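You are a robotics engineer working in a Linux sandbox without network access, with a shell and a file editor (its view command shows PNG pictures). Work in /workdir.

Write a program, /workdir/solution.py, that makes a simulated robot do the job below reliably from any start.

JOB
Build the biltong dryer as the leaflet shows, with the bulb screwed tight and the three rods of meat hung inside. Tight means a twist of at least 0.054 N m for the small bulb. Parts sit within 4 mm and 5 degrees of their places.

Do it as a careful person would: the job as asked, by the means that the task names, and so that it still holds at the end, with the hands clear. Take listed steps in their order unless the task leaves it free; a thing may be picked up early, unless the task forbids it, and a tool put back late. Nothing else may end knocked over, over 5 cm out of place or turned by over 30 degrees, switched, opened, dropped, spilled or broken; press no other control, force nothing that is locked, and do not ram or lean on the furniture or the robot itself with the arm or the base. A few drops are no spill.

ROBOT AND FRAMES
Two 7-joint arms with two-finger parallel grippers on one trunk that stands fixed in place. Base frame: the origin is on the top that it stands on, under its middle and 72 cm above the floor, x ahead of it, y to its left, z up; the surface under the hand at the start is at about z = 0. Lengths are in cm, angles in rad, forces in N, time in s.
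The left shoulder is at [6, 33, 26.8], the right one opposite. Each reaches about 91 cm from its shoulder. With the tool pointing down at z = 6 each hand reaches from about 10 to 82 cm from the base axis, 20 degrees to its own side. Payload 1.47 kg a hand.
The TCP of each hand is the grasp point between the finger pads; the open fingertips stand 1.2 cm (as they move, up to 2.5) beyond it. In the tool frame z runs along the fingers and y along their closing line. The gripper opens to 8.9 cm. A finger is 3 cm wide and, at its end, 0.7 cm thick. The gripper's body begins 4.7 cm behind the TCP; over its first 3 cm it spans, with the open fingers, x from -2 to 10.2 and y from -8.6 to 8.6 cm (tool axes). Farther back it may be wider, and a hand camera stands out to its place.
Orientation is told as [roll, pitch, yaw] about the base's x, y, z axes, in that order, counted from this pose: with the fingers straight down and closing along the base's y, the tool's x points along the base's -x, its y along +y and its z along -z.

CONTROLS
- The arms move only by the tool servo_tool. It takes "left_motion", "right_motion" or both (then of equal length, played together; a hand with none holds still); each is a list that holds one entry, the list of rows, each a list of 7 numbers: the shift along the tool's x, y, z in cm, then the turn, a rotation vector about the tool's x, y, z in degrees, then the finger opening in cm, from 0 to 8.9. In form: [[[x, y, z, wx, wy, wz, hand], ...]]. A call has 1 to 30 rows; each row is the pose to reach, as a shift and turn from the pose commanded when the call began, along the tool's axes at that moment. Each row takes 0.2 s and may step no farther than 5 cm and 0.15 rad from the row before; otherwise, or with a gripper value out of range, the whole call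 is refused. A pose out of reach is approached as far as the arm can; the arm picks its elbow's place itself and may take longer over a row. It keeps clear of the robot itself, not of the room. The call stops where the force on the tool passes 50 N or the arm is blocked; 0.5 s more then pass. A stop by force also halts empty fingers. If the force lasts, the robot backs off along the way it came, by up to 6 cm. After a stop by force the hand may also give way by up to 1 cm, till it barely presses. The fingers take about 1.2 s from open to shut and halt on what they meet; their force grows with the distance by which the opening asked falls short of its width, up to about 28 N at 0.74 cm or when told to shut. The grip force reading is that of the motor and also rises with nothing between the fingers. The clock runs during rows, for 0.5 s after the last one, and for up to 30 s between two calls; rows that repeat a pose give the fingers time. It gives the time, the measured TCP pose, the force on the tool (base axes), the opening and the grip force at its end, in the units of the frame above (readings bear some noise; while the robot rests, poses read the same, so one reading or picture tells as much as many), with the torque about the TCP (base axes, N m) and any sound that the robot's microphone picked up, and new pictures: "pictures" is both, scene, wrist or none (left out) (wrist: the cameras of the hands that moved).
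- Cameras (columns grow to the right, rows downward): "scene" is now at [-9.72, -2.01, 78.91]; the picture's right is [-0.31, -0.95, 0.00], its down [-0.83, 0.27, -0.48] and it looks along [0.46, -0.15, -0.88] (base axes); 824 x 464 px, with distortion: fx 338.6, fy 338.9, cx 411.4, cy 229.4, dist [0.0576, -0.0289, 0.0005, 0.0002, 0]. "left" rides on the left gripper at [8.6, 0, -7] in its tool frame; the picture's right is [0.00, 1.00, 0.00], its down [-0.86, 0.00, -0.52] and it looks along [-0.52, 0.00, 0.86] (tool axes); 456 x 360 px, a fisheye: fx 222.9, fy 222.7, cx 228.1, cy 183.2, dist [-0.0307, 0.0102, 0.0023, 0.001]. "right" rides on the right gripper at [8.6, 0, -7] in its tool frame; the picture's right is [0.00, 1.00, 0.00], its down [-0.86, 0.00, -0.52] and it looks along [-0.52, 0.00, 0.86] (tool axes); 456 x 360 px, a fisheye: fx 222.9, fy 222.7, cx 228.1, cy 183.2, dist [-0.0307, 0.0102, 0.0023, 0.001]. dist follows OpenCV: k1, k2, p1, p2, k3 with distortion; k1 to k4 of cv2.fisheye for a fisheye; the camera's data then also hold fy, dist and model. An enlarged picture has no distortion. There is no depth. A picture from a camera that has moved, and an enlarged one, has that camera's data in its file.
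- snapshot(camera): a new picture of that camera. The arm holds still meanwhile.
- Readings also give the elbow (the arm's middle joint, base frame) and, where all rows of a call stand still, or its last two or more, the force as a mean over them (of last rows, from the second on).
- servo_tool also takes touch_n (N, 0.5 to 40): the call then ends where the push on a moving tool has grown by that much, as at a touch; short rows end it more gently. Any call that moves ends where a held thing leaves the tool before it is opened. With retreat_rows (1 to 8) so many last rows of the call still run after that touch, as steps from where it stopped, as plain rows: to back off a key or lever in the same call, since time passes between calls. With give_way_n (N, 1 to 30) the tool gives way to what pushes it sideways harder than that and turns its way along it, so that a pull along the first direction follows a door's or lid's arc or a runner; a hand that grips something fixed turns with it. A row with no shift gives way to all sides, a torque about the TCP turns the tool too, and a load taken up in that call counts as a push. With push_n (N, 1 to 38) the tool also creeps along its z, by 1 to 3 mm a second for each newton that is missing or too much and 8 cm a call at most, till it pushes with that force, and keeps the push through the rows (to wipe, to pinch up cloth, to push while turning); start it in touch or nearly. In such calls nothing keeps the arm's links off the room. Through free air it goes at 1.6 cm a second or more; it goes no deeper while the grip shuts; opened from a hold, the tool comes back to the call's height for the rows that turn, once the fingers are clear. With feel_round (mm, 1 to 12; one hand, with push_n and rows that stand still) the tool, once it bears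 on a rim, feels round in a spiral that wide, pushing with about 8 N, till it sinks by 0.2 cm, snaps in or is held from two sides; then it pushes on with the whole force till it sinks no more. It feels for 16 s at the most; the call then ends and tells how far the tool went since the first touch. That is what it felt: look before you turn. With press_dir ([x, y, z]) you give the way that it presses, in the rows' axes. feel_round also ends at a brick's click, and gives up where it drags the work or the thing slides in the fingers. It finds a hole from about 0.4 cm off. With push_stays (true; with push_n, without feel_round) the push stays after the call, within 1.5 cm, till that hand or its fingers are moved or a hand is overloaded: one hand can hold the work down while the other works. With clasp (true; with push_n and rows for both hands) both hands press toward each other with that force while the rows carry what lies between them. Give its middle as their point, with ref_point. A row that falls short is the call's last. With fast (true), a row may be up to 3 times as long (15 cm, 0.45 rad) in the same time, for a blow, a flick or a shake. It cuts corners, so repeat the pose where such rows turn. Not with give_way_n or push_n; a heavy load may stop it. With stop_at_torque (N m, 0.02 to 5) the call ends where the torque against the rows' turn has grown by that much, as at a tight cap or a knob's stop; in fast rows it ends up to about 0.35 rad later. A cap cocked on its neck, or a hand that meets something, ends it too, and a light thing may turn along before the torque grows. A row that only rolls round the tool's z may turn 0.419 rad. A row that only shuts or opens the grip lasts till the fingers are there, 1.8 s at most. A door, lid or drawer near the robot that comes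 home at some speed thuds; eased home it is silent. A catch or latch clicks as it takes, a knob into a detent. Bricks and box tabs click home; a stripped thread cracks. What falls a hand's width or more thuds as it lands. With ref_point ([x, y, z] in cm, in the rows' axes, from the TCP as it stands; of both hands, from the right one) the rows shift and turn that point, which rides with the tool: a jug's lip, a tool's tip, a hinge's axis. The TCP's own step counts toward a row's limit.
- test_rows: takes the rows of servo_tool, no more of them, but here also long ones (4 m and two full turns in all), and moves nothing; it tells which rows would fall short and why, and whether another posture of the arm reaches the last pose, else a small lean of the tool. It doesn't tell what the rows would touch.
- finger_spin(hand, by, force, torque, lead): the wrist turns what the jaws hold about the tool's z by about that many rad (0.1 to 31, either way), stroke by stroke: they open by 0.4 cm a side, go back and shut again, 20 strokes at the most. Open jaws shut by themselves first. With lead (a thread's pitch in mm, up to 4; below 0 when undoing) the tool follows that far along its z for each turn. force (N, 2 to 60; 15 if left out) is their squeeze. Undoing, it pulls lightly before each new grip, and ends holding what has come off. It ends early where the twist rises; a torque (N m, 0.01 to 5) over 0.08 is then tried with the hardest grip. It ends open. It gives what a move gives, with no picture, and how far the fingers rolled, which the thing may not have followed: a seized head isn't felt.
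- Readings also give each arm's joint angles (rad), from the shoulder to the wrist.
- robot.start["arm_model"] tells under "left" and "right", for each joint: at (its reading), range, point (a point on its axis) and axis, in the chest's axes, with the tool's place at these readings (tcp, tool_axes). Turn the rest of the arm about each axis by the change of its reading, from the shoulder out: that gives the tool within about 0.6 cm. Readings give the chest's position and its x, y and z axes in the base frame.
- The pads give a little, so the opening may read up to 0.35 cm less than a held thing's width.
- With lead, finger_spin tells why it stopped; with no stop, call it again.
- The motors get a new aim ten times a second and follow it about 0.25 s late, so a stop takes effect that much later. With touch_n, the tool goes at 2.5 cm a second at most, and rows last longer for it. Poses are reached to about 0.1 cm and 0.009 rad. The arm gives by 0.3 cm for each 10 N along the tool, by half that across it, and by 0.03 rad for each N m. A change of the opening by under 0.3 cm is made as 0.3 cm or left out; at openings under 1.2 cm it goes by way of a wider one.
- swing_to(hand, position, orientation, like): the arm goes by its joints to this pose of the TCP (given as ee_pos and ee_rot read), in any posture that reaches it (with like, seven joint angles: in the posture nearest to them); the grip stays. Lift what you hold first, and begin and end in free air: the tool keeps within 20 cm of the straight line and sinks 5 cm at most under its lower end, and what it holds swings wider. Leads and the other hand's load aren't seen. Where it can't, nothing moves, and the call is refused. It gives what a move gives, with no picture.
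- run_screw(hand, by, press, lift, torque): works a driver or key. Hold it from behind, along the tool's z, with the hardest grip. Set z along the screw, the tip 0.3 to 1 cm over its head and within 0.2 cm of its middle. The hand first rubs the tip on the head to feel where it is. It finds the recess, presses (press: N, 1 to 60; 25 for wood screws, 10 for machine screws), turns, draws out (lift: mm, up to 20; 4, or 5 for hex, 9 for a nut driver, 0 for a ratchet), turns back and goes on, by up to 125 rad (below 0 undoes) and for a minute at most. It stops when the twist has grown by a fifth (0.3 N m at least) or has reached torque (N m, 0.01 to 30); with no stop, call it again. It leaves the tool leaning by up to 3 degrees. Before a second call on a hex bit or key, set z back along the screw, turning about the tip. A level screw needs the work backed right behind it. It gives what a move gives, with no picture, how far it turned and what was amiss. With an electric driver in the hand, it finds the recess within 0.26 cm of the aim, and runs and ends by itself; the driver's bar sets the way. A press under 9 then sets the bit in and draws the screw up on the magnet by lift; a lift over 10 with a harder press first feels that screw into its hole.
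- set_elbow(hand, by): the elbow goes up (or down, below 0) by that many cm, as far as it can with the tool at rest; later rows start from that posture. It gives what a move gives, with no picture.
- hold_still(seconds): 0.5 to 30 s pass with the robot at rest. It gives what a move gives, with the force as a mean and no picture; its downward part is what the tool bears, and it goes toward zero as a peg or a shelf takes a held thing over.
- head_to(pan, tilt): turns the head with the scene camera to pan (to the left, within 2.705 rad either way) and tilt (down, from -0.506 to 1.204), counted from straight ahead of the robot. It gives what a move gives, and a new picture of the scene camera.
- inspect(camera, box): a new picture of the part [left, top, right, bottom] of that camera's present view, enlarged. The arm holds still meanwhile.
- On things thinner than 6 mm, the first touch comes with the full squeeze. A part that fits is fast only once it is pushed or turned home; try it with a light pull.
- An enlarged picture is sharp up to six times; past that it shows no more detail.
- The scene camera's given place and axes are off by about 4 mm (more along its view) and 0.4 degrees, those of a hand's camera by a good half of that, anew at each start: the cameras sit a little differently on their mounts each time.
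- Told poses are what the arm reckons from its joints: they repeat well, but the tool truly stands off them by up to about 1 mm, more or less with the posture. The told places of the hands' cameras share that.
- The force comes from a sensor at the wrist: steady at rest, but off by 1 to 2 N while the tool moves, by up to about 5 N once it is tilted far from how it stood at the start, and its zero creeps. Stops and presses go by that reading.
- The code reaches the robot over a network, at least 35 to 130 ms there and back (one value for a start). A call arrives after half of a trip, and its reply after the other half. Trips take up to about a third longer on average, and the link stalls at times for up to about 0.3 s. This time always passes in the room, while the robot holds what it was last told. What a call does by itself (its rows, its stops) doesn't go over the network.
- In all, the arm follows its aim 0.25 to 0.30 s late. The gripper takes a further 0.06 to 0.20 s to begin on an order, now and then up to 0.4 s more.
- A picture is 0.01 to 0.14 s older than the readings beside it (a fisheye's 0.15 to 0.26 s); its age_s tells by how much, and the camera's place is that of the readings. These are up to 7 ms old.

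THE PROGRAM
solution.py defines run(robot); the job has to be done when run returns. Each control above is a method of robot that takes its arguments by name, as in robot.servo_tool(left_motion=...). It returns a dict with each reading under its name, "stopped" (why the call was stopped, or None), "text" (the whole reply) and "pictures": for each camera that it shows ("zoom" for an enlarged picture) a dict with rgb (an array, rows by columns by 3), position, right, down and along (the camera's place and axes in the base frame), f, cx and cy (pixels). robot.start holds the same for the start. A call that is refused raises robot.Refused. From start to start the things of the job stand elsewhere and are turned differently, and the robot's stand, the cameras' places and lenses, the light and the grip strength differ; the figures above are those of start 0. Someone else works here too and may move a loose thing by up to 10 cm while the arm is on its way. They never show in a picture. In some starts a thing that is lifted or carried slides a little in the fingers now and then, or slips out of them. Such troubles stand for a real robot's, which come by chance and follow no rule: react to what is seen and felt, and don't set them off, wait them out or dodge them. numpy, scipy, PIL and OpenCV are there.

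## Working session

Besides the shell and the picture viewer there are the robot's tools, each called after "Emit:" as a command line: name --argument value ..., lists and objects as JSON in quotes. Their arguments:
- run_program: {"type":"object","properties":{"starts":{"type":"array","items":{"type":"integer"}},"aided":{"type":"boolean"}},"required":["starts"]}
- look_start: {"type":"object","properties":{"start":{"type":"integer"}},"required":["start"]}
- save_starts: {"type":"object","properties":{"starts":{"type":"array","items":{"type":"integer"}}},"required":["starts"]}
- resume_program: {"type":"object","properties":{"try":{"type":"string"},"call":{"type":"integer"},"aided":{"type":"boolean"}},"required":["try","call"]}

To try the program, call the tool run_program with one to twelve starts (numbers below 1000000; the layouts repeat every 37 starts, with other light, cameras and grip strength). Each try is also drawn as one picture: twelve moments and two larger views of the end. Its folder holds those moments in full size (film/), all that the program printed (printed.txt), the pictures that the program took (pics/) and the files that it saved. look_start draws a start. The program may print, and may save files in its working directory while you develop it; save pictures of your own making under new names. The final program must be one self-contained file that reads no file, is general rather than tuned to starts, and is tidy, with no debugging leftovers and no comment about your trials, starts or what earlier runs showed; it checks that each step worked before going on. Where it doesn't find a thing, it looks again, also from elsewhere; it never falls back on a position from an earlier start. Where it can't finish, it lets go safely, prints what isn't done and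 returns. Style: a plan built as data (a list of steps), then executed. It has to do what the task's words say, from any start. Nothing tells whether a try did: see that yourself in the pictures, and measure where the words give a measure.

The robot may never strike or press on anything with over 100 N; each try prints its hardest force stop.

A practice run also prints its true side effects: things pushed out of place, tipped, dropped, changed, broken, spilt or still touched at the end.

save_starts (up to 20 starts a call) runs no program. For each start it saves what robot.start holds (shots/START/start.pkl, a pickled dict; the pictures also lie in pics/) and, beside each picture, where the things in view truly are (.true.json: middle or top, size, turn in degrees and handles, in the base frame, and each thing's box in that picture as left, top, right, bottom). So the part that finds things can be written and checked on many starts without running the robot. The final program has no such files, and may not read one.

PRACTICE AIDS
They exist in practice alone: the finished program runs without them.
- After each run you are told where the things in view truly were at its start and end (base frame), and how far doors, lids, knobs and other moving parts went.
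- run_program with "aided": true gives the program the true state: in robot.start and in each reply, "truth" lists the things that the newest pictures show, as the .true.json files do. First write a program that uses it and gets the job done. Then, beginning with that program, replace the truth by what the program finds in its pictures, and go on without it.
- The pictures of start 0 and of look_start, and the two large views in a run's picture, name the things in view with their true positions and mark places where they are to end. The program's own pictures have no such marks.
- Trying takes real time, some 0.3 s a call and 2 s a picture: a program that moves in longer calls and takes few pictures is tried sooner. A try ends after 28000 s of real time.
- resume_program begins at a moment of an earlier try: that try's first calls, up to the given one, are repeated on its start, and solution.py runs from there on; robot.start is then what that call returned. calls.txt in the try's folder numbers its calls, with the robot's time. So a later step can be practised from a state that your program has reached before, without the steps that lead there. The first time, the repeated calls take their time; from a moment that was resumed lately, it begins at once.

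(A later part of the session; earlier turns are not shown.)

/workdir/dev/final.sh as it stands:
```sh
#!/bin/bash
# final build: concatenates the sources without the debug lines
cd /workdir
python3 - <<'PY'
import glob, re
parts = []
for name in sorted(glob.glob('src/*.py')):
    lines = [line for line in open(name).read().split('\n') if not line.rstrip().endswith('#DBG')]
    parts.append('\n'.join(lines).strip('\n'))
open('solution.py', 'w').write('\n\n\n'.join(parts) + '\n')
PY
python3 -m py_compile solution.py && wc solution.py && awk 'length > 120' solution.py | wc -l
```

```bash
cd /workdir; cat src/55_plan.py src/90_run.py; sed -n 1,230p src/60_build.py
```

```text
# ---------------------------------------------------------------- the plan

ALONG, ACROSS = (0, PI), (PI / 2, -PI / 2)
ALL_ROUND = np.arange(24) * PI / 12
LEANS = (0.0, 0.26, -0.26, 0.52, -0.52)


@dataclass
class Hold:
    """The opening before, the width held, the opening after; grips are (cost, the tool's pose in the part's axes).
    It serves for a part that is tipped by tilt or more. If the part cannot be put in that way, offer is how the left
    hand turns it for the right one to take over; the right hand offers it the other way round. In a hold that swivels,
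    the part may turn about the closing line under its own weight."""
    opening: float
    width: float
    release: float
    grips: list
    tilt: float = 0.0
    offer: np.ndarray = None
    swivels: bool = False


def pinch(spot, width, yaw, lean=0.0):
    """The tool's pose whose fingers, shut to that width, reach down to the spot."""
    return tool_pose(np.add(spot, (0, 0, finger_reach(width) * math.cos(lean) + 1.55 * abs(math.sin(lean)))), yaw, lean)


def pinches(spot, width, yaws, leans=(0.0,), cost=0.0):
    return [(cost + 2 * abs(lean), pinch(spot, width, yaw, lean)) for yaw in yaws for lean in leans]


def steep_pinches(spot, width, yaws):
    """Grips for a thing that lies on its side."""
    return [(cost, grip @ shift(z=-1.1)) for cost, grip in pinches(spot, width, yaws, (0.8, -0.8, 1.05, -1.05), 3.0)]


def wall_pinches(side):
    """Grips on the dish's long wall and short wall on that side."""
    return (pinches((0, side * 2.7, 1.0), 0.3, ALONG, LEANS)
            + pinches((side * 4.4, 0, 1.0), 0.3, ACROSS, LEANS, cost=0.3)
            + steep_pinches((side * 4.4, 0, 0.4), 0.3, ACROSS))


def from_below(kind, opening, width, release, depth, yaws):
    """The hold for a thing that lies upside down."""
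    grips = [(cost, kind.flip @ grip) for cost, grip in pinches((0, 0, depth), width, yaws, LEANS)]
    return Hold(opening, width, release, grips, 1.9, turn(x=PI / 2))


def from_either_face(width, tips):
    """Grips for a thing that lies flat, from poses of the fingertips on its face that looks along x."""
    return [(0.0, turn(z=face) @ tip @ turn(z=roll) @ shift(z=-finger_reach(width)))
            for tip in tips for face in ALONG for roll in ALONG]


HOLDS = {
    BULB: Hold(4.5, 2.56, 4.5, pinches((0, 0, 2.2), 2.56, ALL_ROUND, (0.0, 0.17, -0.17))
               + pinches((0, 0, 3.0), 2.56, ALL_ROUND, cost=1.5)),
    GUARD: Hold(7.2, 5.05, 6.5, pinches((0, 0, 3.6), 5.05, ALL_ROUND, LEANS)
                + steep_pinches((0, 0, 2.2), 5.05, ALL_ROUND)),
    DISH: Hold(2.6, 0.3, 1.6, wall_pinches(-1) + wall_pinches(1)),
    BOARD: Hold(3.0, 1.2, 2.6, pinches((0, 0, 11.9), 1.2, ACROSS) + pinches((0, 0, 13.0), 1.2, ACROSS, cost=3.0)),
    PANE: Hold(2.8, 0.8, 2.2, pinches((0, 0, 10.6), 0.8, ACROSS) + pinches((0, 0, 11.9), 0.8, ACROSS, cost=3.0)),
    ROD: Hold(2.0, 0.8, 1.25, [(abs(roll), shift(z=ROD_AXIS) @ turn(y=roll) @ pinch((0, 0, -1.25), 0.8, yaw))
                              for roll in (0, 0.25, -0.25, 0.42, -0.42) for yaw in ACROSS]),
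    LID: Hold(7.4, 5.5, 7.0, pinches((0, 0, 1.78), 5.5, ALL_ROUND, LEANS)),
    FAN: Hold(7.5, 5.55, 7.0, pinches((0, 0, 0.95), 5.55, ALL_ROUND, LEANS)
              + steep_pinches((0, 0, 0.5), 5.55, ALL_ROUND)),
}
IN_NOTCHES = [tool_pose((0.7, 0, 13.45), 0, 0.8), tool_pose((0.85, 0, 13.35), 0, 0.65)]
ACROSS_STRIP = [shift(0.05, y, 12.66) @ turn(y=PI / 2) @ tool_pose((0, 0, 0), PI / 2) for y in (-4.5, 4.5)]
RESCUES = {
    GUARD: from_below(GUARD, 7.2, 5.05, 6.5, 4.4, ALL_ROUND),
    DISH: from_below(DISH, 7.6, 5.55, 7.0, 0.8, ALONG),
    FAN: from_below(FAN, 6.5, 4.3, 5.8, 1.85, ALL_ROUND),
    BOARD: Hold(5.72, 5.48, 5.8, from_either_face(5.48, IN_NOTCHES), 1.1, swivels=True),
    PANE: Hold(2.8, 1.48, 2.6, from_either_face(1.48, ACROSS_STRIP), 1.1, turn(z=PI / 2)),
}
HANDOVER = (36.0, 0.0, 32.0)


def hold_for(thing):
    rescue = RESCUES.get(thing.kind)
    return rescue if rescue and thing.pose[2, 2] < math.cos(rescue.tilt) else HOLDS[thing.kind]


@dataclass
class Step:
    """place is the part's pose on its host. Counted from there, the part comes among others at the height entry, meets
    what takes it at the height mouth, and is in below the height play. A snug part has less room there than can be
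    seen; one that dangles may be left swinging; short is where the fingers must stop; twist is in N m."""
    name: str
    kind: Kind
    place: np.ndarray
    entry: float
    mouth: float
    play: float = 0.5
    host: Kind = BASE
    snug: bool = False
    dangles: bool = False
    short: float = 0.0
    twist: float = 0.0


PLAN = [
    Step('screw in the bulb', BULB, shift(z=3.1), 1.3, 1.3, 1.05, twist=0.08),
    Step('set the guard over the bulb', GUARD, shift(z=DECK), 5.8, 0.6, 0.25),
    Step('set the left dish in its pocket', DISH, shift(0, POCKET_Y, 1.0), 1.4, 1.4, 1.05, short=0.45),
    Step('set the right dish in its pocket', DISH, shift(0, -POCKET_Y, 1.0), 1.4, 1.4, 1.05, short=0.45),
    Step('stand the right board in its slot', BOARD, shift(0, -SLOT_Y, 1.05) @ turn(z=-PI / 2), 3.0, 1.4, snug=True),
    Step('stand the left board in its slot', BOARD, shift(0, SLOT_Y, 1.05) @ turn(z=PI / 2), 3.0, 1.4, snug=True),
    Step('slide the far pane down its grooves', PANE, shift(GROOVE, 0, DECK), 13.4, 13.4, snug=True),
    Step('slide the near pane down its grooves', PANE, shift(-GROOVE, 0, DECK), 13.4, 13.4, snug=True),
    Step('hang the far rod in its notches', ROD, shift(NOTCH, 0, 5.2), 10.6, 1.4, dangles=True),
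    Step('hang the near rod in its notches', ROD, shift(-NOTCH, 0, 5.2), 10.6, 1.4, dangles=True),
    Step('hang the middle rod in its notches', ROD, shift(0, 0, 5.2), 10.6, 1.4, dangles=True),
    Step('put on the lid', LID, shift(z=15.1), 0.8, 0.8, 0.33),
    Step('set the fan in the collar', FAN, shift(z=1.85), 1.35, 1.35, 0.7, host=LID),
]


def run(robot):
    builder, steps = Builder(robot), list(PLAN)
    try:
        builder.survey()
        while steps:
            builder.perform(steps[0])
            steps.pop(0)
        print('The dryer is built.')
    except Exception as reason:
        print(f'Stopped: {reason}. Not done: {"; ".join(step.name for step in steps)}.')
    builder.stand_back()


# ---------------------------------------------------------------- building

HOVER = 8.0
TOUCH = 4.0
# Shares of a thing's edges that a fit has to find, and by how much it has to beat the expected one.
PLAIN, SURE, LIKELY, DOUBT = 0.62, 0.45, 0.3, 0.06
SLIDES = ((0, 0), (2, 0), (0.6, 0.3), (0.6, -0.3), (0.6, 0.6), (0.6, -0.6))
FOOT_ROOM = 9.5
STIRRING_AREA = 4.0
HELD = (0.5, 0.04, 0.5, 0.01, 0.1, 0.01)
STEADY = (0.05, 0.05, 0.02, 0.001, 0.001, 0.003)
ATTEMPTS = 8
NUDGES = ((0, 0), (0, 0), (0, 0.15), (0, -0.15), (0.1, 0), (-0.1, 0), (0.12, 0.15), (-0.12, -0.15),
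          (0.12, -0.15), (-0.12, 0.15), (0, 0.3), (0, -0.3), (0.22, 0), (-0.22, 0))


@dataclass
class Move:
    """grip is the tool's pose in the thing's axes; likeness is how the thing is to be turned in its place."""
    step: Step
    thing: Thing
    hand: Hand
    hold: Hold
    grip: np.ndarray
    likeness: np.ndarray = None
    origin: np.ndarray = None

    @property
    def taking(self):
        return self.thing.pose @ self.grip

    @property
    def hover(self):
        return self.taking @ shift(z=-HOVER)

    @property
    def entry(self):
        return self.step.entry + HOVER * self.hold.swivels

    def bulk(self):
        """Points of the hand and its load, in the tool's axes."""
        swings = np.linspace(-PI / 2, PI / 2, 7) if self.hold.swivels else [0.0]
        loads = [apply(turn(y=swing) @ inverse(self.grip), self.thing.shape.skin) for swing in swings]
        return np.vstack([gripper_skin(self.hold.width), *loads])


class Builder(Bench):
    def __init__(self, robot):
        super().__init__(robot)
        self.carried = None

    def goal(self, step):
        """The part's place, as the thing that takes it really stands."""
        return self.all(step.host)[0].pose @ step.place

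    def nearest_first(self, thing):
        return sorted(self.hands, key=lambda hand: hand.outward * (self.base.pose[1, 3] - thing.pose[1, 3]))

    def options(self, step, thing, hand):
        """The hand's ways to take the thing and to put it in, the easiest and roomiest first."""
        hold = hold_for(thing)
        goal, obstacles, known = shift(z=step.short) @ self.goal(step), self.obstacles(hand, thing), {}

        def cost(pose, opening):
            key = (opening, *pose.round(2).ravel())
            if key not in known:
                known[key] = hand.strain(pose)
                over = [moved for back in (1, 3, 5, HOVER) for moved in (pose @ shift(z=-back), shift(z=back) @ pose)]
                for poses, weight in (([pose], 0.7), (over, 1.5)):
                    if known[key] < math.inf:
                        gap = clearance(gripper_skin(opening), poses, obstacles, 1.5)
                        known[key] += weight * (1.5 - gap) ** 2 if gap > -0.1 else math.inf
            return known[key]

        rated = []
        for own_cost, grip in hold.grips:
            taking = thing.pose @ grip
            own_cost += sum(separation(grip, tried, 4) < 2 for tried in thing.tried_grips)
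            if cost(taking, hold.opening) < math.inf:
                own_cost += 8 * (0.5 - clearance(gripper_skin(hold.width), [taking], obstacles, 0.5))
                ends = [(goal @ likeness @ grip, likeness) for likeness in thing.kind.likenesses()]
                costs = [(cost(end, hold.release) + 0.05 * abs(hand.polar(end)[3] - hand.polar(taking)[3]), likeness)
                         for end, likeness in ends]
                placing_cost, likeness = min(costs, key=lambda entry: entry[0])
                rating = own_cost + cost(taking, hold.opening) + placing_cost
                rated.append((rating, Move(step, thing, hand, hold, grip, likeness)))
        return [move for rating, move in sorted(rated, key=lambda entry: entry[0]) if rating < math.inf]

    def above(self, move, height):
        """The tool's pose that holds the part so high over its place."""
        return shift(z=height) @ self.goal(move.step) @ move.likeness @ move.grip

    def height(self, move):
        return (move.hand.pose @ inverse(move.grip))[2, 3] - self.goal(move.step)[2, 3]

    def choose(self, step, thing):
        """A move that the arm can make from beginning to end."""
        for hand in [self.other(self.carried.hand)] if self.carried else self.nearest_first(thing):
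            if not self.carried:
                self.park(self.other(hand))
            if hand.wound:
                self.park(hand)
            for move in self.options(step, thing, hand)[:40]:
                coming = next(self.ways(hand, move.hover, gripper_skin(move.hold.opening), self.obstacles(hand)), None)
                goings = self.routes(hand, move.taking, self.above(move, move.entry + 1.2), move.bulk(),
                                     self.obstacles(hand, thing))
                if coming and any(hand.reaches([*coming, *going, self.above(move, 0)]) for going in goings):
                    return move
                print('   option refused', hand.side, bool(coming), where(move.taking @ inverse(DOWN)))  #DBG
        thing.lost = True
        raise Mishap(f'neither hand can take the {thing.kind.name} to its place')

    def examine(self, thing, pictures, span, starts=()):
        """Fits the thing and its riders to close pictures, also from other starts. Returns the fit's support."""
        fits = []
        for start in (thing.pose, *starts):
            seen = thing.whole()
            seen.suppose(start)
            fits.append((locate(seen, pictures, (span, span, 0, 0, 0, 0), self.scenery(*thing.group)), seen.pose))
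        share, pose = max(fits, key=lambda fit: fit[0])
        print('   examine', thing.kind.name, ' '.join('%.2f' % f[0] for f in fits), where(thing.pose), '->', where(pose), pictures[-1].number)  #DBG
        if share > LIKELY:
            thing.move_to(pose)
        return share

    def close_up(self, camera, *things):
        return self.take(camera, np.vstack([thing.corners + margin for thing in things for margin in (-1.0, 1.0)]))

    def find_again(self, thing):
        """Looks for a thing that is not where it was: round about, and all over if that fails or keeps misleading.
        A thing that has been in the fingers may have fallen over, and a round one may have rolled far."""
        (x, y), hand = thing.pose[:2, 3], self.nearest_first(thing)[0]
        pictures = [self.take(hand.camera), self.take(self.scene)]
        safe_height, self.safe_height = self.safe_height, max(self.safe_height, OVER_PARTS)
        self.park(self.other(hand))
        for bearing in np.array([0, 2, -2, 1, -1, 3, -3, 4]) * PI / 4:
            view = hand.viewpoint((x, y, 0), bearing, 1.2, 41)
            if len(pictures) < 5 and hand.strain(view) < math.inf and self.visit(hand, view):
                pictures.append(self.take(hand.camera))
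        self.park(hand)
        pictures.append(self.take(self.scene))
        around, landings = ((x - 18, x + 18), (y - 18, y + 18)), self.landings(thing) if thing.handled else ()
        if not (len(thing.guesses) % 3 < 2 and self.seek(thing, pictures, around, landings)):
            pictures = self.tour(FIRST_VIEWS + MORE_VIEWS)[1] + pictures
            if not self.seek(thing, pictures, TABLE, () if thing.kind.turns else landings):
                raise GiveUp(f'the {thing.kind.name} is nowhere to be seen')
        thing.guesses.append(thing.pose)
        self.safe_height = safe_height

    def close_in(self, move, sure):
        """Goes down to the thing, looking on the way. Returns whether it lay as expected and nothing was met."""
        hand, thing, expected = move.hand, move.thing, move.thing.pose
        own, scene = self.close_up(hand.camera, thing), self.close_up(self.scene, thing.holder or thing)
        scene.slack = Estimate(np.eye(4), SLACK)
        if thing.holder:
            share = min(self.examine(thing.holder, [self.take(hand.camera), scene], 1.0),
                        self.examine(thing, [own], 0.3))
        else:
            x, y = (expected @ thing.kind.top)[:2, 3]
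            starts = [shift(x, y, z) @ turn(z=heading(expected)) for z in (0, MAT) if expected[2, 2] > 0.7]
            if thing.handled and not (thing.kind.turns or self.carried):
                starts.append(expected @ thing.kind.flip)
            if expected[2, 2] < 0.7 and thing.kind.turns:
                starts += [expected @ hinge @ turn(y=angle) @ inverse(hinge)
                           for hinge in (np.eye(4), thing.kind.top) for angle in (-0.22, 0.22)]
            share = self.examine(thing, [scene, own], 1.0, starts)
        if share < sure or alignment(expected, thing.pose) < 0:
            return False
        if not hand.line(move.taking @ shift(z=-4.5), 0.5, touch_n=TOUCH):
            return False
        near = self.close_up(hand.camera, thing)
        self.examine(thing, [own, near], 0.3)
        print('   near %.2f' % support(thing, [near], self.scenery(thing))[0])  #DBG
        if support(thing, [near], self.scenery(thing))[0] < LIKELY:
            return False
        return hand.line(move.taking, 0.5, touch_n=TOUCH) or distance(hand.pose, move.taking) < 0.35

    def pick_up(self, step, thing):
        sure = LIKELY if thing.lost else SURE
        move = self.choose(step, thing)
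        hand, hold = move.hand, move.hold
        thing.tried_grips.append(move.grip)
        print('  take', hand.side, where(move.taking @ inverse(DOWN)), 'put', where(self.above(move, 0) @ inverse(DOWN)))  #DBG
        hand.opening, thing.lost = hold.opening, True
        if not self.visit(hand, move.hover):
            raise Mishap('the hand was stopped on its way')
        expected = thing.pose
        if self.close_in(move, sure):
            hand.grip(0.0)
            thing.handled = True
            say(hand, '   gripped')  #DBG
            seen = self.examine(copy.copy(thing), [self.close_up(hand.camera, thing)], 0.5) > LIKELY
            if seen and -0.25 < hand.width - hold.width < 0.35:
                move.origin, thing.lost, thing.guesses, self.carried = thing.pose, False, [], move
                thing.home = thing.pose if thing.home is None else thing.home
                self.draw_clear(move)
                return move
            hand.grip(hold.opening)
        elif self.met_bottom(move):
            thing.pose = thing.pose @ thing.kind.flip
        say(hand, '   failed')  #DBG
        hand.line(hand.aim @ shift(z=-5))
        thing.lost = alignment(expected, thing.pose) > 0
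        trouble = 'was not where it had been' if thing.lost else 'lies the other way up'
        raise Mishap(f'the {thing.kind.name} {trouble}')

    def draw_clear(self, move):
        """Draws a thing that lies at the foot of the arm away from there, where it would catch when lifted."""
        outwards = min(apply(move.thing.pose, move.thing.shape.skin)[:, :2] - move.hand.shoulder, key=np.linalg.norm)
        lacking = FOOT_ROOM - np.linalg.norm(outwards)
        if lacking > 0:
            self.carry(move, shift(*lacking * unit(outwards), 0.8) @ move.hand.aim, 0.5, touch_n=TOUCH)
            say(move.hand, '   drawn %.1f' % lacking)  #DBG

    def met_bottom(self, move):
        """Whether a finger that was to go into a fallen dish has been stopped at the height of its rim."""
        return (move.hold is HOLDS[DISH] and move.thing.handled and not self.carried
                and bool(move.hand.reply['stopped']) and 1.1 < distance(move.hand.pose, move.taking) < 2.7)

    def turn_over(self, step, thing):
        """One hand takes the thing as it lies and holds it out sideways; the other takes it from there."""
        side = self.hands.index(self.nearest_first(thing)[0])
        held_out = shift(*HANDOVER) @ turn(z=side * PI) @ hold_for(thing).offer
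        offer = self.pick_up(Step('hold it out', thing.kind, inverse(self.base.pose) @ held_out, 0, 0), thing)
        if not self.carry_to(offer, self.above(offer, 0)):
            raise Mishap('the way to the other hand was blocked')
        move = self.pick_up(step, thing)
        move.origin = thing.home
```

```bash
cd /workdir; sed -n 230,480p src/60_build.py
```

```text
        move.origin = thing.home
        offer.hand.grip(offer.hold.release)
        offer.hand.line(offer.hand.aim @ shift(z=-HOVER), 1.0)
        self.park(offer.hand)
        return move

    def track(self, move):
        """Notes where the load has got to, and that it is still in the fingers."""
        hand, thing = move.hand, move.thing
        thing.pose = hand.pose @ inverse(move.grip)
        if hand.width < max(0.4 * move.hold.width, move.hold.width - 0.5):
            print('SLIP', thing.kind.name, where(thing.pose), hand.reply['time_s'])  #DBG
            thing.lost, self.carried = level_distance(thing.pose, move.origin) > 4, None
            thing.pose = upright(shift(z=-thing.pose[2, 3]) @ thing.pose) if thing.lost else move.origin
            thing.ride(None)
            raise Mishap(f'the {thing.kind.name} slipped from the fingers')

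    def carry(self, move, goal, step, **options):
        """Moves the hand with its load straight to the goal, or as far as it gets."""
        move.hand.line(goal, step, **options)
        if move.hand.reply['stopped']: say(move.hand, '   stop')  #DBG
        self.track(move)

    def carry_to(self, move, goal):
        """Takes the load round whatever is in the way. Returns whether it got there."""
        arrived = self.travel(move.hand, goal, move.bulk(), self.obstacles(move.hand, move.thing))
        self.track(move)
        return arrived

    def bring(self, move, height, nudge=(0, 0), step=1.0):
        self.carry(move, shift(*self.base.pose[:2, :2] @ nudge) @ self.above(move, height), step, touch_n=TOUCH)

    def watch(self, *things):
        """Close pictures of the things from all three cameras."""
        pictures = [self.close_up(camera, *things) for camera in (*(hand.camera for hand in self.hands), self.scene)]
        for picture in pictures:
            picture.slack = Estimate(np.eye(4), SLACK)
        return pictures

    def follow_base(self, pictures):
        """Fits the dryer, as far as it is built, to the pictures. Returns whether it is still about where it was."""
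        rest = self.scenery(*self.base.group)
        for spans in ((0.6, 0.6, 0, 0, 0, 0), (2.5, 2.5, 0, 0, 0, 0.2)):
            dryer = self.base.whole()
            share = locate(dryer, pictures, spans, rest, 2, 4)
            print('   base %.2f' % share, where(dryer.pose))  #DBG
            if share > SURE + 0.1:
                break
        if share > SURE:
            self.base.move_to(dryer.pose)
        return share > SURE

    def fit_load(self, move, pictures):
        """Fits the part in the fingers; unless it is round or plainly sits as it did, also as if it had slid or swung.
        Returns the support and the fitted body, whose pose is that of a tool that would hold it as before."""
        shape, fits = Shape(), []
        shape.include(move.thing.shape, inverse(move.grip))
        for slide, swing in SLIDES if move.thing.kind.turns else SLIDES[:1]:
            held = Body(shape, move.hand.pose @ shift(z=slide) @ turn(y=swing), HELD)
            share = locate(held, pictures, (1.0, 0, 1.6, 0, 0.2, 0), self.scenery(move.thing))
            print('    load', slide, swing, '%.2f' % share, difference(move.hand.pose, held.pose))  #DBG
            fits.append((share - DOUBT * bool(fits), held))
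            if fits[0][0] > PLAIN:
                break
        return max(fits, key=lambda fit: fit[0])

    def sight(self, move):
        """Measures where the dryer stands and how the part sits in the fingers."""
        hand, thing = move.hand, move.thing
        pictures = self.watch(thing, *self.base.group)
        if not self.follow_base(pictures):
            self.base.lost = True
            raise Mishap('the base was not where it had been')
        share, held = self.fit_load(move, pictures)
        if share < LIKELY:
            raise Mishap(f'the {thing.kind.name} sits wrongly in the fingers')
        dryer = self.base.whole()
        dryer.doubt(STEADY)
        adjust([held, dryer], pictures, self.scenery(thing, *self.base.group))
        self.base.move_to(dryer.pose)
        print('   sight', where(self.base.pose), 'held %.2f' % share, difference(hand.pose, held.pose), ['%.2f' % support(held, [p], self.scenery(thing))[0] for p in pictures], pictures[0].number)  #DBG
        thing.pose = held.pose @ inverse(move.grip)
        move.grip = inverse(thing.pose) @ hand.pose
        if not thing.kind.turns:
            move.likeness = turn(z=heading(thing.pose) - heading(self.goal(move.step)))

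    def put_in(self, move):
        step, hand = move.step, move.hand
        if not self.carry_to(move, self.above(move, move.entry + 1.2)):
            raise Mishap('the way to the dryer was blocked')
        move.thing.ride(None)
        self.sight(move)
        if move.entry > step.mouth + 2:
            self.bring(move, move.entry + 0.5)
            self.bring(move, step.mouth + 1.2)
            self.sight(move)
        for nudge in NUDGES:
            self.bring(move, step.mouth + 0.5, nudge)
            self.bring(move, -0.3, nudge, 0.25)
            print('   lowered to %.2f' % self.height(move), nudge)  #DBG
            if self.height(move) < step.play:
                return
            self.carry(move, shift(z=max(1.0, step.mouth + 1.0 - self.height(move))) @ hand.aim, 1.0)
            self.sight(move)
        raise Mishap(f'the {move.thing.kind.name} does not go in')

    def screw(self, move):
        """Turns the bulb about a turn at a time, setting the hand back on its axis in between."""
        hand, hold, spot = move.hand, move.hold, apply(self.goal(move.step), (0, 0, 2.7))
        hand.grip(hold.release)
        self.carried = None
        hand.line(pinch(spot, hold.width, heading(hand.aim @ inverse(DOWN))))
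        hand.follow(hand.sweep(hand.aim, pinch(spot, hold.width, hand.polar(hand.aim)[0] + PI)))
        for _ in range(12):
            hand.raise_elbow()
            hand.grip(hold.release)
            hand.line(pinch(spot, hold.width, heading(hand.aim @ inverse(DOWN))))
            hand.read(self.robot.finger_spin(hand=hand.side, by=6.0, torque=move.step.twist, lead=2.8))
            hand.aim = hand.pose
            print('   spin', hand.reply['stopped'], hand.reply['fingers rolled'], where(hand.pose @ inverse(DOWN)), hand.joints, hand.reply['time_s'])  #DBG
            if 'torque asked for' in (hand.reply['stopped'] or '') and hand.reply['fingers rolled'] < 0.3:
                return
        self.let_go(move)
        raise GiveUp('the bulb does not get tight')

    def let_go(self, move):
        hand = move.hand
        hand.grip(move.hold.release)
        self.carried = None
        hand.line(hand.aim @ shift(z=-4), 1.0)
        hand.line(shift(z=5) @ hand.aim)

    def put_back(self):
        """Sets what a hand still holds down where it came from, or failing that on what lies under it."""
        move = self.carried
        height = max(HOVER, move.entry + 1.2)
        if not self.carry_to(move, shift(z=height) @ move.origin @ move.grip):
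            height = move.thing.corners[:, 2].min()
        self.carry(move, shift(z=-height) @ move.hand.aim, 0.5, touch_n=TOUCH)
        self.let_go(move)

    def sits(self, step, thing, sure):
        """Looks whether the part sits in its place."""
        pictures = self.watch(thing)
        self.follow_base(pictures)
        goal = least_turned(self.goal(step) @ thing.kind.likenesses(), thing.pose)
        placed = Body(thing.shape, goal, SEATED)
        as_planned = locate(placed, pictures, (0.3, 0.3, 0, 0, 0, 0), self.scenery(thing), hops=0)
        last, thing.pose = thing.pose, goal
        stuck = [shift(z=step.mouth * part) @ goal for part in (0.5, 1.0) if thing.lost]
        share = self.examine(thing, pictures, 0.5, [last, *stuck])
        print('   planned %.2f' % as_planned, difference(goal, placed.pose))  #DBG
        if as_planned > share - (2 * DOUBT if step.snug else DOUBT):
            thing.pose = placed.pose
        thing.lost = max(share, as_planned) < sure
        error = difference(goal, thing.pose)
        print('   placed', error)  #DBG
        if thing.lost:
            thing.pose = last
        elif np.linalg.norm(error[:3]) < 0.38 and error[2] < 0.26 and np.linalg.norm(error[3:5]) < 0.04:
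            thing.pose = goal if step.snug else thing.pose
            return True
        return False

    def swings(self, things):
        """Whether pictures of the things that are taken one after another differ."""
        layers = []
        for pause in (2.0, 0.1, 0.2, 0.1, 0.15):
            time.sleep(pause)
            picture = self.close_up(self.scene, *things)
            layers.append(cv2.GaussianBlur(picture.rgb, (0, 0), 1.5) / picture.rgb.mean())
        pixel = distance(picture.pose, things[0].pose) / picture.data['f']
        print('   stirs %.2f' % (np.count_nonzero(np.ptp(layers, axis=0).max(axis=2) > 0.17) * pixel ** 2), picture.number)  #DBG
        return np.count_nonzero(np.ptp(layers, axis=0).max(axis=2) > 0.17) * pixel ** 2 > STIRRING_AREA

    def steady(self, thing):
        """Stops a hanging thing's swing by resting the fingertips on its top."""
        hand = min(self.hands, key=lambda hand: distance(hand.pose, thing.pose))
        rest = min((pinch(apply(thing.pose, thing.kind.top[:3, 3]), 0.0, heading(thing.pose) + yaw) for yaw in ACROSS),
                   key=lambda pose: hand.strain(pose) + separation(hand.aim, pose, 1))
        hand.opening = 0.0
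        if not self.visit(hand, shift(z=4) @ rest):
            raise Mishap('the hand was stopped on its way')
        hand.line(shift(z=0.5) @ rest, 0.5, touch_n=TOUCH)
        hand.line(shift(z=-0.5) @ rest, 0.25, touch_n=TOUCH)
        say(hand, '   steadied %.2f' % (hand.pose[2, 3] - rest[2, 3]))  #DBG
        hand.line(shift(z=0.4) @ hand.aim, 0.1)
        hand.line(shift(z=HOVER) @ rest)

    def calm(self, latest):
        """Steadies the thing and those that hang beside it in turn, for as long as any is seen to swing."""
        hung = [latest] + [thing for thing in self.all(latest.kind) if thing.built][::-1]
        for thing in 4 * hung:
            if not self.swings(hung):
                return
            self.steady(thing)
        print(f'A {latest.kind.name} may still swing.')

    def second_look(self, step, thing, sure):
        for hand in self.hands:
            self.park(hand)
        return self.sits(step, thing, sure)

    def attempt(self, step, thing):
        """Clears up after the last attempt, if any, and puts the part in unless a second look shows that it is in."""
        if self.carried:
            self.put_back()
        if self.base.lost:
            self.find_again(self.base)
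            self.base.lost = False
        if thing.lost and level_distance(thing.pose, self.goal(step)) < 2 and self.second_look(step, thing, PLAIN):
            return
        if thing.lost:
            self.find_again(thing.holder or thing)
        if distance(thing.pose, self.goal(step)) < 2 and self.second_look(step, thing, SURE):
            return
        move = self.pick_up(step, thing) if hold_for(thing).offer is None else self.turn_over(step, thing)
        self.put_in(move)
        if step.twist:
            self.screw(move)
        self.let_go(move)
        if not self.sits(step, thing, LIKELY):
            raise (GiveUp if step.twist else Mishap)(f'the {thing.kind.name} does not sit in its place')

    def perform(self, step):
        thing = next((thing for thing in self.all(step.kind) if not thing.built), None)
        if not thing:
            raise GiveUp(f'the {step.kind.name} is nowhere to be seen')
        for _ in range(ATTEMPTS):
            try:
                self.attempt(step, thing)
                if step.dangles:
                    self.calm(thing)
            except Mishap as mishap:
                print(f'{step.name}: {mishap}')
            else:
                thing.built = True
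                thing.ride(self.base)
                return
        raise GiveUp('too many attempts have failed')

    def stand_back(self):
        """Empties the hands and takes them out of the way."""
        actions = [self.put_back] if self.carried else []
        for action in actions + [functools.partial(self.park, hand) for hand in self.hands]:
            try:
                action()
            except (GiveUp, Mishap, self.robot.Refused) as trouble:
                print(trouble)
```

```bash
cd /workdir; dev/final.sh; cp solution.py dev/solution_056.py; rm -rf dev/src_056; cp -r src dev/src_056; grep -n "where(\|say(\|#DBG\|open(" solution.py | grep -v "np.where" | head
```

```text
 1900 10684 90083 solution.py
0
760:        peaks = np.argwhere((best == ndimage.maximum_filter(best, 7)) & (best > 0))
```

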